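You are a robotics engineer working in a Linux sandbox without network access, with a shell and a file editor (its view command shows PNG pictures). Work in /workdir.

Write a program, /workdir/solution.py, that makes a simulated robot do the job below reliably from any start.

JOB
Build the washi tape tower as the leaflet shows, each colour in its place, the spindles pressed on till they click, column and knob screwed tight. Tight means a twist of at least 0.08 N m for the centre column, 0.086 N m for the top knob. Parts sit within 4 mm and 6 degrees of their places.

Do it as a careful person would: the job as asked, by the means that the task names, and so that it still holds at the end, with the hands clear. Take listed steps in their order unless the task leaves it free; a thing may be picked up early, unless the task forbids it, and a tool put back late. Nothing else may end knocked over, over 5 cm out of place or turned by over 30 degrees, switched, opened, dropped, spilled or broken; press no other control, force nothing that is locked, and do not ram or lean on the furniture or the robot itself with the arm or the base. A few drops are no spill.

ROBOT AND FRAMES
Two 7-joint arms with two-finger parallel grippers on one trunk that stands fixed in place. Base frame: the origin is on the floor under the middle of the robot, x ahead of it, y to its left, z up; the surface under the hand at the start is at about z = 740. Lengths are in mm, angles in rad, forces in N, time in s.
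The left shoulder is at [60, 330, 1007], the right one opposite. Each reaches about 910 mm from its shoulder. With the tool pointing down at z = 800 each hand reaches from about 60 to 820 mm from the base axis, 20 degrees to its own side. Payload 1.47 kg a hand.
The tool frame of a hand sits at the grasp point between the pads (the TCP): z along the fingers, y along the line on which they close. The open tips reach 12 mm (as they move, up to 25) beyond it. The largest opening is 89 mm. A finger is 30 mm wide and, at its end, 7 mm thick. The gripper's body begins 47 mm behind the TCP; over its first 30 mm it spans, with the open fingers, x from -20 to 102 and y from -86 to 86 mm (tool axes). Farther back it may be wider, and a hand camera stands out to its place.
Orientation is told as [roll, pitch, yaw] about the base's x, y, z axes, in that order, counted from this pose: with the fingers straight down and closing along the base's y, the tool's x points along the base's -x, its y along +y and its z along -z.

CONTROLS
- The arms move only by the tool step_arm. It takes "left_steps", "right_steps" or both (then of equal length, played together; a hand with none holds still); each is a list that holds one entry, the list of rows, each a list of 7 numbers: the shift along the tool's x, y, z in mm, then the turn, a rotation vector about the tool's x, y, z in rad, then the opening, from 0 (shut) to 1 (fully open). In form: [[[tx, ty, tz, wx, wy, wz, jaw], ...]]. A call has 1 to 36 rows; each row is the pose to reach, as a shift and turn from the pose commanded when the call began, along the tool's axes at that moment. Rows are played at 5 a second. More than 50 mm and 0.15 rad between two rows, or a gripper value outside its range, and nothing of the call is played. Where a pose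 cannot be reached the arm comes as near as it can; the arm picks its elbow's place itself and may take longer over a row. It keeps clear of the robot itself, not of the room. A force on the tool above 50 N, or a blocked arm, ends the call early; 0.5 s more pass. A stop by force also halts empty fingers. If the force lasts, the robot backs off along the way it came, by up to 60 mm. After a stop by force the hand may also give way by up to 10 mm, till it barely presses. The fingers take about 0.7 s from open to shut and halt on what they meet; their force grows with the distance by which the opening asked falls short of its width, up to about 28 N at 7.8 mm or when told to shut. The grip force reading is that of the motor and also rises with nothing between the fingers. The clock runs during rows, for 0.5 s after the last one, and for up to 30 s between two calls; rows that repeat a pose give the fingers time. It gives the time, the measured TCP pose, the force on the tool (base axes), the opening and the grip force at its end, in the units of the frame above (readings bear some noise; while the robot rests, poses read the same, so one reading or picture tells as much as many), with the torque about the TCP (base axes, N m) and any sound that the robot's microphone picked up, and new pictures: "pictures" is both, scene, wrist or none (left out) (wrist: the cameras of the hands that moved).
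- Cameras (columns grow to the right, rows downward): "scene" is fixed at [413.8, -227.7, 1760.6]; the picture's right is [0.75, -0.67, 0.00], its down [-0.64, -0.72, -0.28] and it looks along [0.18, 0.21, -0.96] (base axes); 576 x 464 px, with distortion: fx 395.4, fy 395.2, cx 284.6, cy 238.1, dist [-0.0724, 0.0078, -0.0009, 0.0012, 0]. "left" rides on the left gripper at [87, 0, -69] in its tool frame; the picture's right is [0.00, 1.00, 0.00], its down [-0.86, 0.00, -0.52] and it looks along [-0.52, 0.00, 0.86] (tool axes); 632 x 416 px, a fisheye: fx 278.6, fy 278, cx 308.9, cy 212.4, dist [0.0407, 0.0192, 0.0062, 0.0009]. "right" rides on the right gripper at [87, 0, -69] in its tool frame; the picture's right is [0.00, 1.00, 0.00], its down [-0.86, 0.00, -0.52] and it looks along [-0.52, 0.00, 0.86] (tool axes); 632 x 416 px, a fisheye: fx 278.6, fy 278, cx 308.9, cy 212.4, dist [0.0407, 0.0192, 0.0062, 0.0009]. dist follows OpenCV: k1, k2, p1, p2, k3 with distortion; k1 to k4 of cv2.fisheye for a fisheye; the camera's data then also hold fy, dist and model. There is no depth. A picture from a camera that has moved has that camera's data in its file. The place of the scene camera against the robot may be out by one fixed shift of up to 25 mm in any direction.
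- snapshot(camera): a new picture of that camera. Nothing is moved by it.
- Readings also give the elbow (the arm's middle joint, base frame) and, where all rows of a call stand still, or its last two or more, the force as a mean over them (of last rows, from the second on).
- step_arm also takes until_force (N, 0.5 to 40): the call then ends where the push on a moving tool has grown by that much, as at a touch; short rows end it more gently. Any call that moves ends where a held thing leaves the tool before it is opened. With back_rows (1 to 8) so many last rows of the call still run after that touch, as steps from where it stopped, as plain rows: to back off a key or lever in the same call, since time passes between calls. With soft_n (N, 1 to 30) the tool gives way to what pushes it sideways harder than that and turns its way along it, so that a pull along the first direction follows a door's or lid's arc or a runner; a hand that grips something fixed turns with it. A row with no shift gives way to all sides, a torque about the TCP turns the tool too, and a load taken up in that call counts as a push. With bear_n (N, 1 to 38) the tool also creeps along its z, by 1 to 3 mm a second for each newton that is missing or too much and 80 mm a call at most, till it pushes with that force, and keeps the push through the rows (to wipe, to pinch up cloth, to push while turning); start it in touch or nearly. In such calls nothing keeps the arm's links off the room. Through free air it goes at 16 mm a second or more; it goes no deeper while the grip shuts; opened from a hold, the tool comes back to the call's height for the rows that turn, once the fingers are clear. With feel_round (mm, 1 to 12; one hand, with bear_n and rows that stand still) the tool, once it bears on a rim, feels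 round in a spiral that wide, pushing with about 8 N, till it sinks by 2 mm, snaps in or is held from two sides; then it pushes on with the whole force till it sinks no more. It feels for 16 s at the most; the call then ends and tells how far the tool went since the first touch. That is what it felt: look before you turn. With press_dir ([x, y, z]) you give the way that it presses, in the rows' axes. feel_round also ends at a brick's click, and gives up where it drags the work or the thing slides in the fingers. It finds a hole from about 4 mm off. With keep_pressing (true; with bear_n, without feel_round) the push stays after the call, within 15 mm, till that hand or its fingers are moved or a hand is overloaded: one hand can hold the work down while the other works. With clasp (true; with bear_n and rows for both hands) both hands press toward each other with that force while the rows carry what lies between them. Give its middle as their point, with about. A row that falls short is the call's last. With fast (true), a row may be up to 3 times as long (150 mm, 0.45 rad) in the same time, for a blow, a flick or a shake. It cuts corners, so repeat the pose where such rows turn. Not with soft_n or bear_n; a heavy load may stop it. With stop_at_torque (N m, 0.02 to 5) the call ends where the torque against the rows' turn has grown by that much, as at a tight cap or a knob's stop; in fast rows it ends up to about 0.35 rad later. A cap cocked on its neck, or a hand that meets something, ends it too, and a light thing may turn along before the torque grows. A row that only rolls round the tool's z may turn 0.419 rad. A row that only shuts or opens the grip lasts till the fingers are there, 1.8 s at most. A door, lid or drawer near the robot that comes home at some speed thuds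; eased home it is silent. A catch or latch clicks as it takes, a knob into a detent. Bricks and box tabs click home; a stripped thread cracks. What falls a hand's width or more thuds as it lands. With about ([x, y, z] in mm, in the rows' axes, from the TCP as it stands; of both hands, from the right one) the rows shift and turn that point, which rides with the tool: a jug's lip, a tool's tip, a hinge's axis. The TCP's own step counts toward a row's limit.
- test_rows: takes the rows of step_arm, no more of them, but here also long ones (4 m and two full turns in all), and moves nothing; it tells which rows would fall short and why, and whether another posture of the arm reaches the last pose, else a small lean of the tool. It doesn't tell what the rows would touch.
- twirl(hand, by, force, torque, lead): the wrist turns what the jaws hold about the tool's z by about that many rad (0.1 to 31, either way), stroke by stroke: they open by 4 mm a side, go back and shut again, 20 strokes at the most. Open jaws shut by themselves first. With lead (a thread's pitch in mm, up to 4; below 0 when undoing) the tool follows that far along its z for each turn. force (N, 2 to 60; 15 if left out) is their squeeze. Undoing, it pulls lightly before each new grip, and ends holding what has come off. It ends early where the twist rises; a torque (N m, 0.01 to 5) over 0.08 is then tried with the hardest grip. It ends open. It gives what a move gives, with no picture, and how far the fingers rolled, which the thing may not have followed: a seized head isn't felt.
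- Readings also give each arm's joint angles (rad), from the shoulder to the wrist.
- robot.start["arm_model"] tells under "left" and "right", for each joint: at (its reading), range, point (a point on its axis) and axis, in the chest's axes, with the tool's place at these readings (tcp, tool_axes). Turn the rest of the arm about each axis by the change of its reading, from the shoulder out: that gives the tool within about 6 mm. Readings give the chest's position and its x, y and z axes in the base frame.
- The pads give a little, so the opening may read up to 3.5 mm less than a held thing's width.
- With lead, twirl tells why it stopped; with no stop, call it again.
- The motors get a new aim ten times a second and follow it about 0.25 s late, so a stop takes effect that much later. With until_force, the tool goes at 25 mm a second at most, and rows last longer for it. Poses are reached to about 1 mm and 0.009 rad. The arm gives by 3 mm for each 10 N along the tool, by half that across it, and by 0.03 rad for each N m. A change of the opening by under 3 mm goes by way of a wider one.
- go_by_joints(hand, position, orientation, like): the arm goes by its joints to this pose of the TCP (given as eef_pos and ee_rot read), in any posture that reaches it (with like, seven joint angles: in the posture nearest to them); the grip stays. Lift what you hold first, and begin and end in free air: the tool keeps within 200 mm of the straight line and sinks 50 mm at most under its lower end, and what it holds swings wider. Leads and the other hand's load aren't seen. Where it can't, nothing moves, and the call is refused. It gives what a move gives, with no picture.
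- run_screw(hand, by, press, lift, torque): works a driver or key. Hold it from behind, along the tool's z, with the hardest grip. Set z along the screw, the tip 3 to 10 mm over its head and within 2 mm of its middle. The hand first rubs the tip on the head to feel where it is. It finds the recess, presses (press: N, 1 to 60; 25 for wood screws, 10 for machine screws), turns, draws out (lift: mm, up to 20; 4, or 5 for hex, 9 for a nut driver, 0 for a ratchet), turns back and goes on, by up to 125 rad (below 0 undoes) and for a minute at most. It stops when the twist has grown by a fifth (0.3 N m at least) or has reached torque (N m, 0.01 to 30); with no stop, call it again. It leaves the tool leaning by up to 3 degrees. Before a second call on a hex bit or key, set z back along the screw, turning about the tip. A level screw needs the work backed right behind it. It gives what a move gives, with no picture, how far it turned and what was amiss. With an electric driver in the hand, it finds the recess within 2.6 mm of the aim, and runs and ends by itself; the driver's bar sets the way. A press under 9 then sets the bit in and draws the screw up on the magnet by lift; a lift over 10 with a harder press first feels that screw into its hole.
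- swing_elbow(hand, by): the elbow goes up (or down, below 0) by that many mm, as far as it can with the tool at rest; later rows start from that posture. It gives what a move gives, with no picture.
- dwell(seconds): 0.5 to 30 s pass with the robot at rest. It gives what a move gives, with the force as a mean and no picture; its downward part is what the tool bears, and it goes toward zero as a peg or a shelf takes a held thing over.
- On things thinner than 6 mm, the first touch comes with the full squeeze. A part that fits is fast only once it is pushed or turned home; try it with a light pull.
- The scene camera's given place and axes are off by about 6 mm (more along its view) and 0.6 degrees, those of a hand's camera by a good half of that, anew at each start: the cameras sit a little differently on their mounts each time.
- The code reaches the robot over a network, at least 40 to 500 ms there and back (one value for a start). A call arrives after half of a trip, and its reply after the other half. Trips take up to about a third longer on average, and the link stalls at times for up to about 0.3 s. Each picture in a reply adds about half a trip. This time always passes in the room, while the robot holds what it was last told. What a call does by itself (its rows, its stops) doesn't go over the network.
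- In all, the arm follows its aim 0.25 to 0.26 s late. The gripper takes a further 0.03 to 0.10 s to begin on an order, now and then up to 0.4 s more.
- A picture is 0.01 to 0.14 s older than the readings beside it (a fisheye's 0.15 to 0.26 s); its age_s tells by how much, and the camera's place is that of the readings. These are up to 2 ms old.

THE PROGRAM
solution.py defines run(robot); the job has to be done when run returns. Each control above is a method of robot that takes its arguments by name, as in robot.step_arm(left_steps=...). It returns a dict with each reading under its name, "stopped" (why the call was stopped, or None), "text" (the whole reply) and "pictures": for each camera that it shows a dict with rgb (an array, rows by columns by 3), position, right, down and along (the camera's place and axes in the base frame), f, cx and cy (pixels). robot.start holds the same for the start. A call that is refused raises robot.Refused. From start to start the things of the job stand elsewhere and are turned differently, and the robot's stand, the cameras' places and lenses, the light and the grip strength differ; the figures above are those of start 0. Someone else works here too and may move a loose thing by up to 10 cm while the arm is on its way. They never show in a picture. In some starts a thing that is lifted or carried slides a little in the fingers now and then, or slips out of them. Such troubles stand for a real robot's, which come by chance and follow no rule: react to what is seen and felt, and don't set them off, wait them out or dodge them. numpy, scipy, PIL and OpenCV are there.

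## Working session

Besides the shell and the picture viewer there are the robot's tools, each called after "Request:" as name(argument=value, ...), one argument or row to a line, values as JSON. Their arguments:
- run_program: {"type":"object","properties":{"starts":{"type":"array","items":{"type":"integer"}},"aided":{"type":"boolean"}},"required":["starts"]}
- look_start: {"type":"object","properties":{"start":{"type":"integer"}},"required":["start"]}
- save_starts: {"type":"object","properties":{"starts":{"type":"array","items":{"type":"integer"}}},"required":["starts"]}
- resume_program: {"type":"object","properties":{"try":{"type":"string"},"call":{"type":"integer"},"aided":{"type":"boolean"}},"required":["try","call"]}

Start 0 reads:
time_s: 0.0
left_eef_pos: [409.0, 216.7, 1034.3]
left_ee_rot: [0.0, 0.0, 0.0]
left_force: [0.7, -1.0, 0.1]
left_moment: [0.03, 0.02, -0.02]
left_width: 88.7
left_grasp_force: 0.1
left_joint angles: [0.656, -0.398, -0.288, 2.222, -0.113, 1.306, -2.721]
left_elbow: [16.3, 383.2, 1295.7]
right_eef_pos: [436.4, -153.9, 1028.5]
right_ee_rot: [0.0, 0.0, 0.0]
right_force: [-0.9, -1.0, 0.4]
right_moment: [-0.03, 0.02, 0.02]
right_width: 88.8
right_grasp_force: 0.1
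right_joint angles: [1.452, -0.358, -0.88, 2.08, -0.283, 1.306, -2.461]
right_elbow: [90.3, -404.4, 1290.5]
chest position: [-0.1, -0.1, 1007.0]
chest axes: [[1.0, 0.0004, 0.0], [-0.0004, 1.0, 0.0], [0.0, 0.0, 1.0]]
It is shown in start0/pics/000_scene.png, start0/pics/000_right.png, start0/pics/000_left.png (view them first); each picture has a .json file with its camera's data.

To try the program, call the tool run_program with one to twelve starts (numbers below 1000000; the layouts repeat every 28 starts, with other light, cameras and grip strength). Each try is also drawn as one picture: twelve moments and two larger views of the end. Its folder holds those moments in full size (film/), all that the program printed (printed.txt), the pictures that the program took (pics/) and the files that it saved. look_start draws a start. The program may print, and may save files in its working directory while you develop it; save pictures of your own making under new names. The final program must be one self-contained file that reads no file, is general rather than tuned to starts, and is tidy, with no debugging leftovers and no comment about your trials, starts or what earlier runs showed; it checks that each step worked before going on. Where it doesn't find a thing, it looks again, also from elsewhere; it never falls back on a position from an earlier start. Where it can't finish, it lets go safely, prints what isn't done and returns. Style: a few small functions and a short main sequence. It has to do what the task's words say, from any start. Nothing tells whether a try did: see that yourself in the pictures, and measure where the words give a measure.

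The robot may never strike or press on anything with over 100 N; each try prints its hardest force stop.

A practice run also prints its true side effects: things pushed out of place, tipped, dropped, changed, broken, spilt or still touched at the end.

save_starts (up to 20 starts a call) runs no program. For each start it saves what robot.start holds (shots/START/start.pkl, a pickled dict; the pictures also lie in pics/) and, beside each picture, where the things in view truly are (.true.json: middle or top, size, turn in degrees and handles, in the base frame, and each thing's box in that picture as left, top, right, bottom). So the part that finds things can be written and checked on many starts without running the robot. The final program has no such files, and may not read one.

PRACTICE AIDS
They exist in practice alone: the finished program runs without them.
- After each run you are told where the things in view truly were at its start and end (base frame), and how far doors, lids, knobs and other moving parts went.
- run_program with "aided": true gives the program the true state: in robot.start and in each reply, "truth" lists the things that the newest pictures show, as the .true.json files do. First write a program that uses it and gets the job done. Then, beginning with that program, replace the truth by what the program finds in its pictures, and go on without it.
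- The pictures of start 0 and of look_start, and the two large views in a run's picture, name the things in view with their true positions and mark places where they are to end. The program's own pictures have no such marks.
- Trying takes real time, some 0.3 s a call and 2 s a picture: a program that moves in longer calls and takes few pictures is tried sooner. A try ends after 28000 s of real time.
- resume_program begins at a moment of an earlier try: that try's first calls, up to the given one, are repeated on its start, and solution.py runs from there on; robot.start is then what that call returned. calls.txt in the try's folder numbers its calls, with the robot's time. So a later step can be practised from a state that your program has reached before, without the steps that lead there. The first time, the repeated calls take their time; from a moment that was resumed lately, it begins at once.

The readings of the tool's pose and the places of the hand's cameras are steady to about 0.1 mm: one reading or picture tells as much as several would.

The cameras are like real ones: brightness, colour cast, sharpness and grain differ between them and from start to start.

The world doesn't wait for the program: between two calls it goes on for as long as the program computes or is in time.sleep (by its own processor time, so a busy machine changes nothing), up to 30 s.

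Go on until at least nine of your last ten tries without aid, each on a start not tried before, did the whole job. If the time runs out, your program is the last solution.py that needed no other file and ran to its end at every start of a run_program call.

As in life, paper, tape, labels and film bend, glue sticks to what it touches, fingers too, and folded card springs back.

```bash
cd /workdir; ls -laR . | head -60; cat start0/pics/*.json; nproc; free -g
```

```text
.:
total 16
drwxr-xr-x  4 agent agent 4096 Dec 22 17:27 .
drwxr-xr-x 22 root  root  4096 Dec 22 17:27 ..
drwxr-xr-x  2 agent agent 4096 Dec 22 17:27 pics
drwxr-xr-x  3 agent agent 4096 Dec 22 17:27 start0

./pics:
total 8
drwxr-xr-x 2 agent agent 4096 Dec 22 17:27 .
drwxr-xr-x 4 agent agent 4096 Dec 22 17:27 ..

./start0:
total 12
drwxr-xr-x 3 agent agent 4096 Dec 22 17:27 .
drwxr-xr-x 4 agent agent 4096 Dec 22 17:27 ..
drwxr-xr-x 2 agent agent 4096 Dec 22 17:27 pics

./start0/pics:
total 1052
drwxr-xr-x 2 agent agent   4096 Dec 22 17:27 .
drwxr-xr-x 3 agent agent   4096 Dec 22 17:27 ..
-rw-r--r-- 1 agent agent    268 Jan  1  1970 000_left.json
-rw-r--r-- 1 agent agent 338626 Jan  1  1970 000_left.png
-rw-r--r-- 1 agent agent    269 Jan  1  1970 000_right.json
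-rw-r--r-- 1 agent agent 341167 Jan  1  1970 000_right.png
-rw-r--r-- 1 agent agent    273 Jan  1  1970 000_scene.json
-rw-r--r-- 1 agent agent 368909 Jan  1  1970 000_scene.png
{"position": [323.0, 216.0, 1103.8], "right": [-0.0013, 1.0, 0.0004], "down": [0.8564, 0.0008, 0.5163], "along": [0.5163, 0.0011, -0.8564], "f": 278.6, "cx": 308.9, "cy": 212.4, "fy": 278.0, "dist": [0.0407, 0.0192, 0.0062, 0.0009], "model": "fisheye", "age_s": 0.181}{"position": [349.7, -154.4, 1098.6], "right": [-0.0013, 1.0, 0.0008], "down": [0.8562, 0.0007, 0.5167], "along": [0.5167, 0.0013, -0.8562], "f": 278.6, "cx": 308.9, "cy": 212.4, "fy": 278.0, "dist": [0.0407, 0.0192, 0.0062, 0.0009], "model": "fisheye", "age_s": 0.213}{"position": [413.8, -227.7, 1760.6], "right": [0.7453, -0.6668, 0.0], "down": [-0.641, -0.7164, -0.2756], "along": [0.1837, 0.2054, -0.9613], "f": 395.4, "cx": 284.6, "cy": 238.1, "fy": 395.2, "dist": [-0.0724, 0.0078, -0.0009, 0.0012, 0], "model": "radial", "age_s": 0.1}2
               total        used        free      shared  buff/cache   available
Mem:               3           0           3           0           0           3
Swap:              0           0           0
```

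View /workdir/start0/pics/000_scene.png

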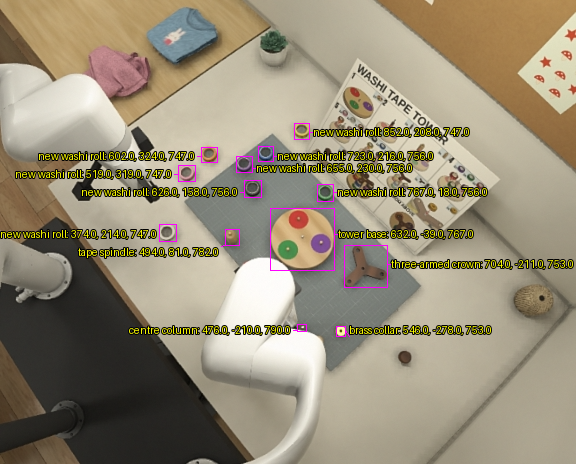

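View /workdir/start0/pics/000_right.png

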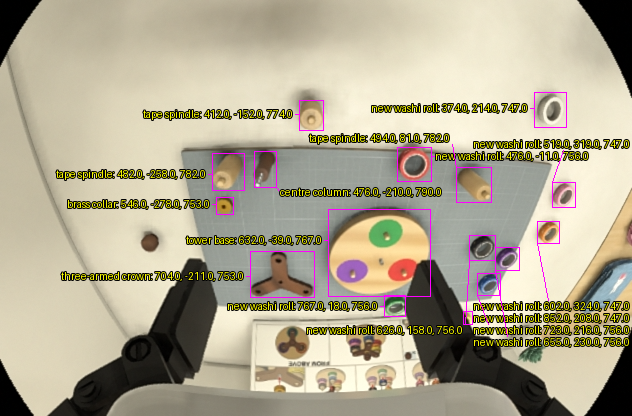

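View /workdir/start0/pics/000_left.png

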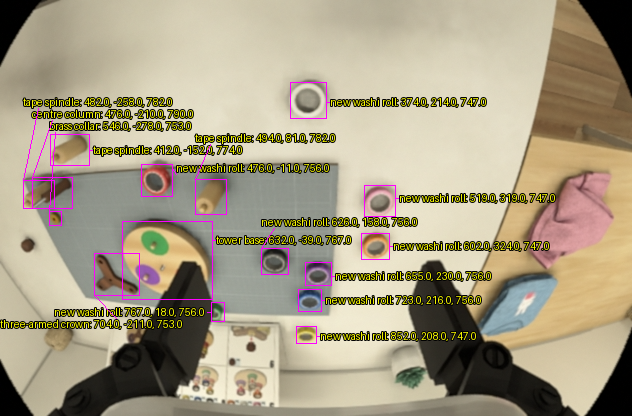

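Request:
save_starts(
  starts=[0,1,2,3,4,5,6,7,8,9,10,11,12,13],
)

```text
shots/0: start.pkl, pics/000_scene.true.json, pics/000_right.true.json, pics/000_left.true.json
shots/1: start.pkl, pics/000_scene.true.json, pics/000_right.true.json, pics/000_left.true.json
shots/2: start.pkl, pics/000_scene.true.json, pics/000_right.true.json, pics/000_left.true.json
shots/3: start.pkl, pics/000_scene.true.json, pics/000_right.true.json, pics/000_left.true.json
shots/4: start.pkl, pics/000_scene.true.json, pics/000_right.true.json, pics/000_left.true.json
shots/5: start.pkl, pics/000_scene.true.json, pics/000_right.true.json, pics/000_left.true.json
shots/6: start.pkl, pics/000_scene.true.json, pics/000_right.true.json, pics/000_left.true.json
shots/7: start.pkl, pics/000_scene.true.json, pics/000_right.true.json, pics/000_left.true.json
shots/8: start.pkl, pics/000_scene.true.json, pics/000_right.true.json, pics/000_left.true.json
shots/9: start.pkl, pics/000_scene.true.json, pics/000_right.true.json, pics/000_left.true.json
shots/10: start.pkl, pics/000_scene.true.json, pics/000_right.true.json, pics/000_left.true.json
shots/11: start.pkl, pics/000_scene.true.json, pics/000_right.true.json, pics/000_left.true.json
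shots/12: start.pkl, pics/000_scene.true.json, pics/000_right.true.json, pics/000_left.true.json
shots/13: start.pkl, pics/000_scene.true.json, pics/000_right.true.json, pics/000_left.true.json
```

```bash
cd /workdir; ls -R shots | head -40; ls pics; cat shots/0/pics/*scene.true.json; python3 -c "import cv2,numpy,scipy;print(cv2.__version__,numpy.__version__,scipy.__version__)"; pip list 2>/dev/null
```

```text
shots:
0
1
10
11
12
13
2
3
4
5
6
7
8
9

shots/0:
pics
start.pkl

shots/0/pics:
000_left.json
000_left.png
000_left.true.json
000_right.json
000_right.png
000_right.true.json
000_scene.json
000_scene.png
000_scene.true.json

shots/1:
pics
start.pkl

shots/1/pics:
000_left.json
000_left.png
000_left.true.json
000_right.json
{"time_s": 0.0, "things": [{"name": "tower base", "centre": [632.0, -39.0, 767.0], "size": [164.0, 164.0, 36.0], "yaw": -90.0, "tilt": 0, "foot_top_z": [749.0, 784.0], "box": [270, 208, 334, 270]}, {"name": "new washi roll", "centre": [476.0, -11.0, 756.0], "size": [44.0, 44.0, 15.0], "yaw": 125.0, "tilt": 0, "foot_top_z": [749.0, 764.0]}, {"name": "new washi roll", "centre": [602.0, 324.0, 747.0], "size": [44.0, 44.0, 15.0], "yaw": -80.0, "tilt": 0, "foot_top_z": [740.0, 755.0], "box": [201, 147, 217, 162]}, {"name": "new washi roll", "centre": [852.0, 208.0, 747.0], "size": [44.0, 44.0, 15.0], "yaw": -13.0, "tilt": 0, "foot_top_z": [740.0, 755.0], "box": [294, 123, 309, 139]}, {"name": "new washi roll", "centre": [767.0, 18.0, 756.0], "size": [44.0, 44.0, 15.0], "yaw": -138.0, "tilt": 0, "foot_top_z": [749.0, 764.0], "box": [317, 184, 333, 201]}, {"name": "new washi roll", "centre": [374.0, 214.0, 747.0], "size": [44.0, 44.0, 15.0], "yaw": 173.0, "tilt": 0, "foot_top_z": [740.0, 755.0], "box": [159, 224, 176, 241]}, {"name": "new washi roll",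 "centre": [723.0, 216.0, 756.0], "size": [44.0, 44.0, 15.0], "yaw": -168.0, "tilt": 0, "foot_top_z": [749.0, 764.0], "box": [258, 146, 273, 161]}, {"name": "new washi roll", "centre": [655.0, 230.0, 756.0], "size": [44.0, 44.0, 15.0], "yaw": 111.0, "tilt": 0, "foot_top_z": [749.0, 764.0], "box": [236, 156, 252, 172]}, {"name": "new washi roll", "centre": [519.0, 319.0, 747.0], "size": [44.0, 44.0, 15.0], "yaw": 178.0, "tilt": 0, "foot_top_z": [740.0, 755.0], "box": [178, 165, 195, 181]}, {"name": "new washi roll", "centre": [626.0, 158.0, 756.0], "size": [44.0, 44.0, 15.0], "yaw": 138.0, "tilt": 0, "foot_top_z": [749.0, 764.0], "box": [244, 180, 261, 197]}, {"name": "three-armed crown", "centre": [704.0, -211.0, 753.0], "size": [113.0, 101.0, 9.0], "yaw": 31.0, "tilt": 0, "foot_top_z": [749.0, 758.0], "box": [344, 245, 387, 287]}, {"name": "brass collar", "centre": [546.0, -278.0, 753.0], "size": [24.0, 24.0, 9.0], "yaw": -79.0, "tilt": 0, "foot_top_z": [749.0, 758.0], "box": [336, 326, 345, 336]}, {"name": "centre column", "centre": [476.0, -210.0, 790.0], "size": [22.0, 22.0, 83.0], "yaw": -157.0, "tilt": 0, "foot_top_z": [749.0, 832.0], "box": [297, 324, 306, 331]}, {"name": "tape spindle", "centre": [412.0, -152.0, 774.0], "size": [28.0, 28.0, 67.0], "yaw": 66.0, "tilt": 0, "foot_top_z": [740.0, 807.0]}, {"name": "tape spindle", "centre": [482.0, -258.0, 782.0], "size": [28.0, 28.0, 67.0], "yaw": 83.0, "tilt": 0, "foot_top_z": [749.0, 816.0]}, {"name": "tape spindle", "centre": [494.0, 81.0, 782.0], "size": [28.0, 28.0, 67.0], "yaw": -2.0, "tilt": 0, "foot_top_z": [749.0, 816.0], "box": [225, 229, 239, 245]}]}4.12.0 2.3.5 1.16.1
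```

```bash
cd /workdir; python3 -c "
import pickle,pprint
d=pickle.load(open('shots/0/start.pkl','rb'))
for k,v in d.items():
    if k=='pictures':
        for c,p in v.items(): print(c,{a:(b if a!='rgb' else b.shape) for a,b in p.items()})
    else: print(k,':',v)
"; python3 - <<'E'
import json
for s in range(14):
    th={}
    for c in ['scene','left','right']:
        for t in json.load(open(f'/workdir/shots/{s}/pics/000_{c}.true.json'))['things']:
            th[(t['name'],tuple(t['centre']))]=t
    print('start',s)
    for k in sorted(th): 
        t=th[k]; print('   ',t['name'],t['centre'],t['size'],t['yaw'],t['tilt'],t['foot_top_z'],{a:b for a,b in t.items() if a not in('name','centre','size','yaw','tilt','foot_top_z','box')})
    if s>=3: break
E
```

```text
stopped : None
text : time_s: 0.0
left_eef_pos: [409.0, 216.7, 1034.3]
left_ee_rot: [0.0, 0.0, 0.0]
left_force: [0.7, -1.0, 0.1]
left_moment: [0.03, 0.02, -0.02]
left_width: 88.7
left_grasp_force: 0.1
left_joint angles: [0.656, -0.398, -0.288, 2.222, -0.113, 1.306, -2.721]
left_elbow: [16.3, 383.2, 1295.7]
right_eef_pos: [436.4, -153.9, 1028.5]
right_ee_rot: [0.0, 0.0, 0.0]
right_force: [-0.9, -1.0, 0.4]
right_moment: [-0.03, 0.02, 0.02]
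right_width: 88.8
right_grasp_force: 0.1
right_joint angles: [1.452, -0.358, -0.88, 2.08, -0.283, 1.306, -2.461]
right_elbow: [90.3, -404.4, 1290.5]
chest position: [-0.1, -0.1, 1007.0]
chest axes: [[1.0, 0.0004, 0.0], [-0.0004, 1.0, 0.0], [0.0, 0.0, 1.0]]
time_s : 0.0
left_eef_pos : [409.0, 216.7, 1034.3]
left_ee_rot : [0.0, 0.0, 0.0]
left_force : [0.7, -1.0, 0.1]
left_moment : [0.03, 0.02, -0.02]
left_width : 88.7
left_grasp_force : 0.1
left_joint angles : [0.656, -0.398, -0.288, 2.222, -0.113, 1.306, -2.721]
left_elbow : [16.3, 383.2, 1295.7]
right_eef_pos : [436.4, -153.9, 1028.5]
right_ee_rot : [0.0, 0.0, 0.0]
right_force : [-0.9, -1.0, 0.4]
right_moment : [-0.03, 0.02, 0.02]
right_width : 88.8
right_grasp_force : 0.1
right_joint angles : [1.452, -0.358, -0.88, 2.08, -0.283, 1.306, -2.461]
right_elbow : [90.3, -404.4, 1290.5]
chest position : [-0.1, -0.1, 1007.0]
chest axes : [[1.0, 0.0004, 0.0], [-0.0004, 1.0, 0.0], [0.0, 0.0, 1.0]]
scene {'position': array([ 413.8, -227.7, 1760.6]), 'right': array([ 0.7453, -0.6668,  0.    ]), 'down': array([-0.641 , -0.7164, -0.2756]), 'along': array([ 0.1837,  0.2054, -0.9613]), 'f': 395.4, 'cx': 284.6, 'cy': 238.1, 'fy': 395.2, 'dist': array([-0.0724,  0.0078, -0.0009,  0.0012,  0.    ]), 'model': 'radial', 'age_s': 0.1, 'rgb': (464, 576, 3)}
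right {'position': array([ 349.7, -154.4, 1098.6]), 'right': array([-1.3e-03,  1.0e+00,  8.0e-04]), 'down': array([8.562e-01, 7.000e-04, 5.167e-01]), 'along': array([ 0.5167,  0.0013, -0.8562]), 'f': 278.6, 'cx': 308.9, 'cy': 212.4, 'fy': 278.0, 'dist': array([0.0407, 0.0192, 0.0062, 0.0009]), 'model': 'fisheye', 'age_s': 0.213, 'rgb': (416, 632, 3)}
left {'position': array([ 323. ,  216. , 1103.8]), 'right': array([-1.3e-03,  1.0e+00,  4.0e-04]), 'down': array([8.564e-01, 8.000e-04, 5.163e-01]), 'along': array([ 0.5163,  0.0011, -0.8564]), 'f': 278.6, 'cx': 308.9, 'cy': 212.4, 'fy': 278.0, 'dist': array([0.0407, 0.0192, 0.0062, 0.0009]), 'model': 'fisheye', 'age_s': 0.181, 'rgb': (416, 632, 3)}
arm_model : {'left': {'at': [0.65659, -0.39776, -0.28728, 2.22111, -0.11397, 1.30516, -2.72044], 'range': [[-3.05433, 3.05433], [-2.02458, 2.05949], [-3.05433, 3.05433], [-0.05236, 3.15905], [-3.05433, 3.05433], [-1.65806, 3.10669], [-3.05433, 3.05433]], 'point': [[60.0, 330.0, 0.0], [60.0, 330.0, 0.0], [-29.9, 399.3, 270.1], [15.9, 382.7, 289.6], [339.7, 247.6, 274.0], [339.7, 247.6, 274.0], [409.0, 216.5, 177.0]], 'axis': [[0.0, 0.0, -1.0], [0.6104, 0.7921, 0.0], [0.3068, -0.2365, -0.9219], [0.3785, 0.9191, -0.1098], [-0.8808, 0.3941, 0.2625], [0.4084, 0.9128, 0.0], [0.0001, 0.0, 1.0]], 'slides': [False, False, False, False, False, False, False], 'tcp': [409.0, 216.5, 27.2], 'tool_axes': [[-1.0, -0.0005, 0.0001], [-0.0005, 1.0, 0.0], [-0.0001, 0.0, -1.0]]}, 'right': {'at': [1.45176, -0.35744, -0.8793, 2.08061, -0.28309, 1.30533, -2.46126], 'range': [[-3.05433, 3.05433], [-2.02458, 2.05949], [-3.05433, 3.05433], [-0.05236, 3.15905], [-3.05433, 3.05433], [-1.65806, 3.10669], [-3.05433, 3.05433]], 'point': [[60.0, -330.0, 0.0], [60.0, -330.0, 0.0], [47.8, -431.8, 274.5], [91.7, -405.5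, 286.2], [377.3, -202.0, 268.2], [377.3, -202.0, 268.2], [436.4, -154.1, 171.2]], 'axis': [[0.0, 0.0, 1.0], [-0.9929, 0.1188, 0.0], [-0.0416, -0.3474, 0.9368], [-0.5475, 0.7922, 0.2695], [0.7498, 0.6074, -0.2623], [-0.6295, 0.777, -0.0001], [0.0001, 0.0, -1.0]], 'slides': [False, False, False, False, False, False, False], 'tcp': [436.4, -154.1, 21.4], 'tool_axes': [[-1.0, -0.0005, -0.0001], [-0.0005, 1.0, 0.0], [0.0001, 0.0, -1.0]]}}
start 0
    brass collar [546.0, -278.0, 753.0] [24.0, 24.0, 9.0] -79.0 0 [749.0, 758.0] {}
    centre column [476.0, -210.0, 790.0] [22.0, 22.0, 83.0] -157.0 0 [749.0, 832.0] {}
    new washi roll [374.0, 214.0, 747.0] [44.0, 44.0, 15.0] 173.0 0 [740.0, 755.0] {}
    new washi roll [476.0, -11.0, 756.0] [44.0, 44.0, 15.0] 125.0 0 [749.0, 764.0] {}
    new washi roll [519.0, 319.0, 747.0] [44.0, 44.0, 15.0] 178.0 0 [740.0, 755.0] {}
    new washi roll [602.0, 324.0, 747.0] [44.0, 44.0, 15.0] -80.0 0 [740.0, 755.0] {}
    new washi roll [626.0, 158.0, 756.0] [44.0, 44.0, 15.0] 138.0 0 [749.0, 764.0] {}
    new washi roll [655.0, 230.0, 756.0] [44.0, 44.0, 15.0] 111.0 0 [749.0, 764.0] {}
    new washi roll [723.0, 216.0, 756.0] [44.0, 44.0, 15.0] -168.0 0 [749.0, 764.0] {}
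    new washi roll [767.0, 18.0, 756.0] [44.0, 44.0, 15.0] -138.0 0 [749.0, 764.0] {}
    new washi roll [852.0, 208.0, 747.0] [44.0, 44.0, 15.0] -13.0 0 [740.0, 755.0] {}
    tape spindle [412.0, -152.0, 774.0] [28.0, 28.0, 67.0] 66.0 0 [740.0, 807.0] {}
    tape spindle [482.0, -258.0, 782.0] [28.0, 28.0, 67.0] 83.0 0 [749.0, 816.0] {}
    tape spindle [494.0, 81.0, 782.0] [28.0, 28.0, 67.0] -2.0 0 [749.0, 816.0] {}
    three-armed crown [704.0, -211.0, 753.0] [113.0, 101.0, 9.0] 31.0 0 [749.0, 758.0] {}
    tower base [632.0, -39.0, 767.0] [164.0, 164.0, 36.0] -90.0 0 [749.0, 784.0] {}
start 1
    brass collar [448.0, 91.0, 744.0] [24.0, 24.0, 9.0] 88.0 0 [740.0, 749.0] {}
    centre column [779.0, -239.0, 790.0] [22.0, 22.0, 83.0] -170.0 0 [749.0, 832.0] {}
    new washi roll [389.0, 149.0, 747.0] [44.0, 44.0, 15.0] -178.0 0 [740.0, 755.0] {}
    new washi roll [399.0, -103.0, 747.0] [44.0, 44.0, 15.0] 4.0 0 [740.0, 755.0] {}
    new washi roll [454.0, 225.0, 754.0] [44.0, 44.0, 15.0] 155.0 19 [738.0, 771.0] {}
    new washi roll [455.0, 34.0, 754.0] [44.0, 44.0, 15.0] 164.0 20 [738.0, 771.0] {}
    new washi roll [560.0, 264.0, 756.0] [44.0, 44.0, 15.0] 169.0 0 [749.0, 764.0] {}
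    new washi roll [635.0, 361.0, 747.0] [44.0, 44.0, 15.0] -12.0 0 [740.0, 755.0] {}
    new washi roll [666.0, 135.0, 756.0] [44.0, 44.0, 15.0] -159.0 0 [749.0, 764.0] {}
    new washi roll [765.0, 25.0, 756.0] [44.0, 44.0, 15.0] -51.0 0 [749.0, 764.0] {}
    new washi roll [829.0, 343.0, 747.0] [44.0, 44.0, 15.0] -152.0 0 [740.0, 755.0] {}
    tape spindle [373.0, -165.0, 774.0] [28.0, 28.0, 67.0] -94.0 0 [740.0, 807.0] {}
    tape spindle [428.0, -146.0, 754.0] [28.0, 28.0, 67.0] 89.0 90 [734.0, 773.0] {}
    tape spindle [542.0, -335.0, 774.0] [28.0, 28.0, 67.0] 136.0 0 [740.0, 807.0] {}
    three-armed crown [669.0, -243.0, 753.0] [113.0, 101.0, 9.0] -54.0 0 [749.0, 758.0] {}
    tower base [632.0, 11.0, 767.0] [164.0, 164.0, 36.0] -90.0 0 [749.0, 784.0] {}
start 2
    brass collar [455.0, -288.0, 750.0] [24.0, 24.0, 9.0] -45.0 32 [737.0, 763.0] {}
    centre column [535.0, -276.0, 790.0] [22.0, 22.0, 83.0] 90.0 0 [749.0, 832.0] {}
    new washi roll [365.0, 63.0, 747.0] [44.0, 44.0, 15.0] 154.0 0 [740.0, 755.0] {}
    new washi roll [481.0, 185.0, 756.0] [44.0, 44.0, 15.0] -10.0 0 [749.0, 764.0] {}
    new washi roll [486.0, -109.0, 756.0] [44.0, 44.0, 15.0] 12.0 0 [749.0, 764.0] {}
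    new washi roll [555.0, 327.0, 747.0] [44.0, 44.0, 15.0] 56.0 0 [740.0, 755.0] {}
    new washi roll [641.0, 86.0, 756.0] [44.0, 44.0, 15.0] 30.0 0 [749.0, 764.0] {}
    new washi roll [661.0, 284.0, 747.0] [44.0, 44.0, 15.0] -90.0 0 [740.0, 755.0] {}
    new washi roll [742.0, 240.0, 756.0] [44.0, 44.0, 15.0] 76.0 0 [749.0, 764.0] {}
    new washi roll [746.0, 8.0, 756.0] [44.0, 44.0, 15.0] -2.0 0 [749.0, 764.0] {}
    new washi roll [765.0, -82.0, 756.0] [44.0, 44.0, 15.0] 116.0 0 [749.0, 764.0] {}
    tape spindle [410.0, -106.0, 774.0] [28.0, 28.0, 67.0] -150.0 0 [740.0, 807.0] {}
    tape spindle [468.0, -378.0, 774.0] [28.0, 28.0, 67.0] -98.0 0 [740.0, 807.0] {}
    tape spindle [468.0, -227.0, 782.0] [28.0, 28.0, 67.0] -89.0 0 [749.0, 816.0] {}
    three-armed crown [685.0, -244.0, 753.0] [113.0, 101.0, 9.0] -90.0 0 [749.0, 758.0] {}
    tower base [624.0, -86.0, 767.0] [164.0, 164.0, 36.0] 2.0 0 [749.0, 784.0] {}
start 3
    brass collar [669.0, -114.0, 753.0] [24.0, 24.0, 9.0] -7.0 0 [749.0, 758.0] {}
    centre column [601.0, -200.0, 790.0] [22.0, 22.0, 83.0] -118.0 0 [749.0, 832.0] {}
    new washi roll [344.0, 115.0, 747.0] [44.0, 44.0, 15.0] 160.0 0 [740.0, 755.0] {}
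    new washi roll [491.0, 300.0, 756.0] [44.0, 44.0, 15.0] 61.0 0 [749.0, 764.0] {}
    new washi roll [505.0, 93.0, 756.0] [44.0, 44.0, 15.0] 164.0 0 [749.0, 764.0] {}
    new washi roll [526.0, 210.0, 756.0] [44.0, 44.0, 15.0] -96.0 0 [749.0, 764.0] {}
    new washi roll [570.0, -122.0, 756.0] [44.0, 44.0, 15.0] -25.0 0 [749.0, 764.0] {}
    new washi roll [594.0, 135.0, 756.0] [44.0, 44.0, 15.0] -75.0 0 [749.0, 764.0] {}
    new washi roll [609.0, 370.0, 747.0] [44.0, 44.0, 15.0] -121.0 0 [740.0, 755.0] {}
    new washi roll [706.0, 319.0, 753.0] [44.0, 44.0, 15.0] 14.0 16 [739.0, 768.0] {}
    new washi roll [715.0, 176.0, 756.0] [44.0, 44.0, 15.0] -129.0 0 [749.0, 764.0] {}
    tape spindle [422.0, -90.0, 774.0] [28.0, 28.0, 67.0] 62.0 0 [740.0, 807.0] {}
    tape spindle [478.0, -37.0, 782.0] [28.0, 28.0, 67.0] 91.0 0 [749.0, 816.0] {}
    tape spindle [522.0, -349.0, 774.0] [28.0, 28.0, 67.0] -33.0 0 [740.0, 807.0] {}
    three-armed crown [725.0, -239.0, 753.0] [113.0, 101.0, 9.0] -147.0 0 [749.0, 758.0] {}
    tower base [632.0, 11.0, 767.0] [164.0, 164.0, 36.0] -90.0 0 [749.0, 784.0] {}
```

```bash
cd /workdir; mkdir -p view; python3 - <<'E'
import cv2,numpy as np
im=cv2.imread('shots/0/pics/000_scene.png')
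cv2.imwrite('view/s0.png',cv2.resize(im,None,fx=2.5,fy=2.5,interpolation=cv2.INTER_CUBIC))
ims=[cv2.imread(f'shots/{s}/pics/000_scene.png') for s in range(1,13)]
cv2.imwrite('view/scenes.png',np.vstack([np.hstack(ims[i*3:i*3+3]) for i in range(4)]))
E
```

```text
(no output)
```

View /workdir/view/s0.png

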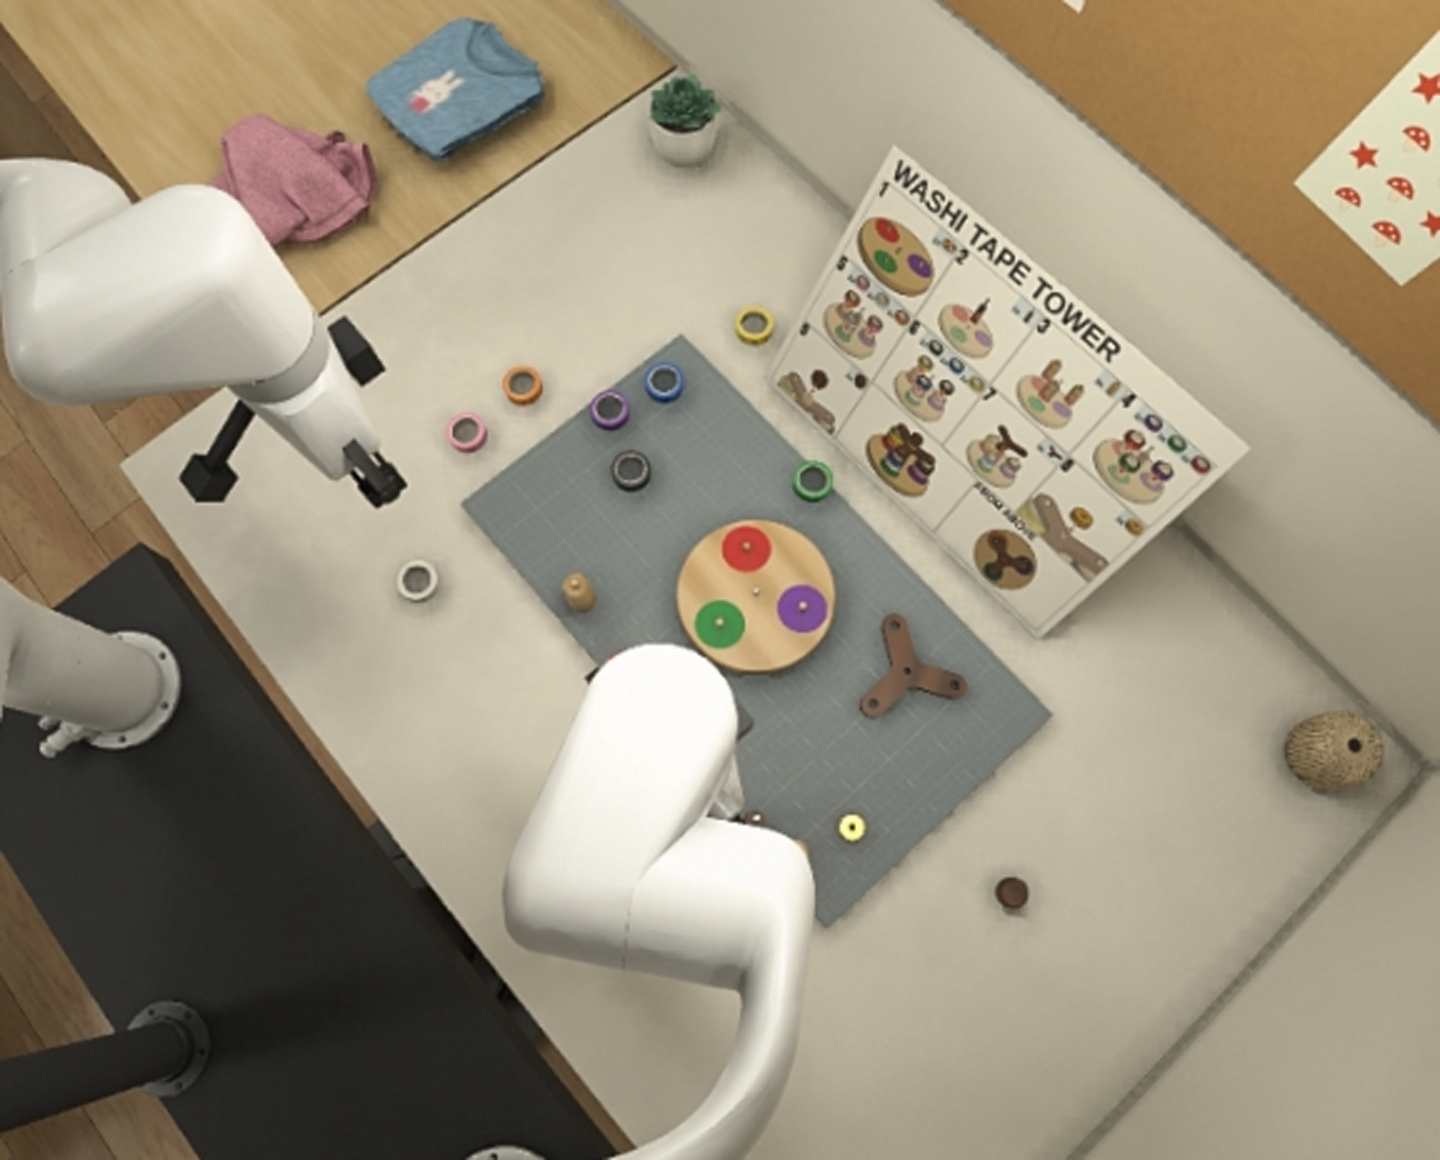

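View /workdir/view/scenes.png

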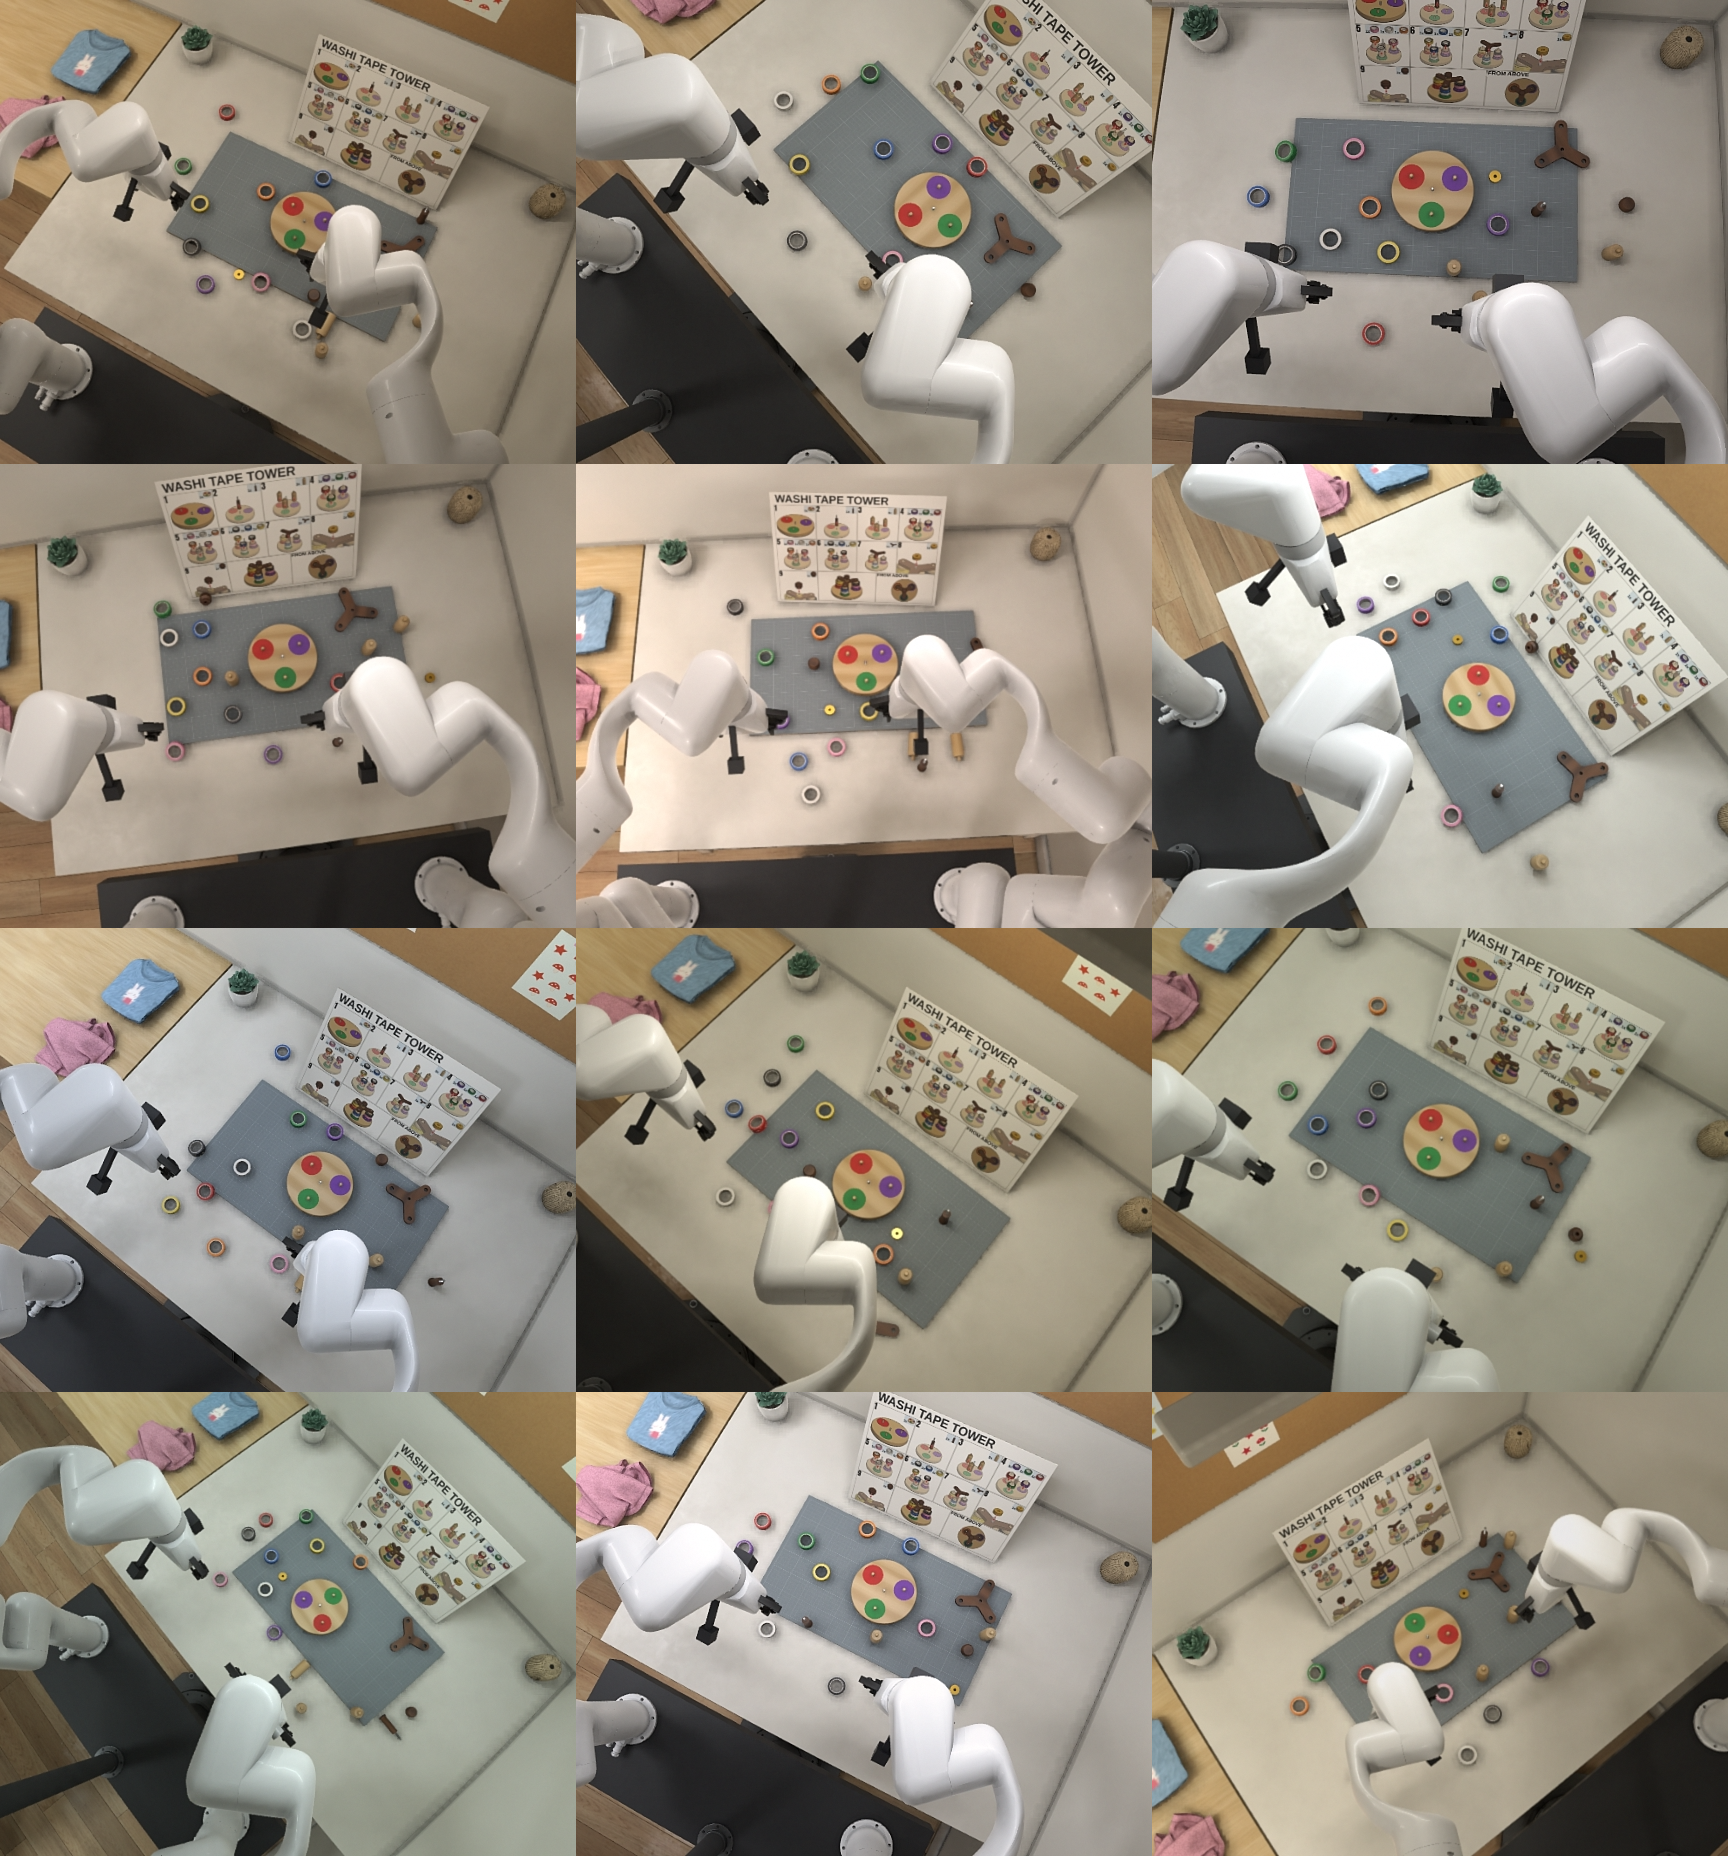

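Request:
save_starts(
  starts=[14,15,16,17,18,19,20,21,22,23,24,25,26,27],
)

```text
shots/14: start.pkl, pics/000_scene.true.json, pics/000_right.true.json, pics/000_left.true.json
shots/15: start.pkl, pics/000_scene.true.json, pics/000_right.true.json, pics/000_left.true.json
shots/16: start.pkl, pics/000_scene.true.json, pics/000_right.true.json, pics/000_left.true.json
shots/17: start.pkl, pics/000_scene.true.json, pics/000_right.true.json, pics/000_left.true.json
shots/18: start.pkl, pics/000_scene.true.json, pics/000_right.true.json, pics/000_left.true.json
shots/19: start.pkl, pics/000_scene.true.json, pics/000_right.true.json, pics/000_left.true.json
shots/20: start.pkl, pics/000_scene.true.json, pics/000_right.true.json, pics/000_left.true.json
shots/21: start.pkl, pics/000_scene.true.json, pics/000_right.true.json, pics/000_left.true.json
shots/22: start.pkl, pics/000_scene.true.json, pics/000_right.true.json, pics/000_left.true.json
shots/23: start.pkl, pics/000_scene.true.json, pics/000_right.true.json, pics/000_left.true.json
shots/24: start.pkl, pics/000_scene.true.json, pics/000_right.true.json, pics/000_left.true.json
shots/25: start.pkl, pics/000_scene.true.json, pics/000_right.true.json, pics/000_left.true.json
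shots/26: start.pkl, pics/000_scene.true.json, pics/000_right.true.json, pics/000_left.true.json
shots/27: start.pkl, pics/000_scene.true.json, pics/000_right.true.json, pics/000_left.true.json
```

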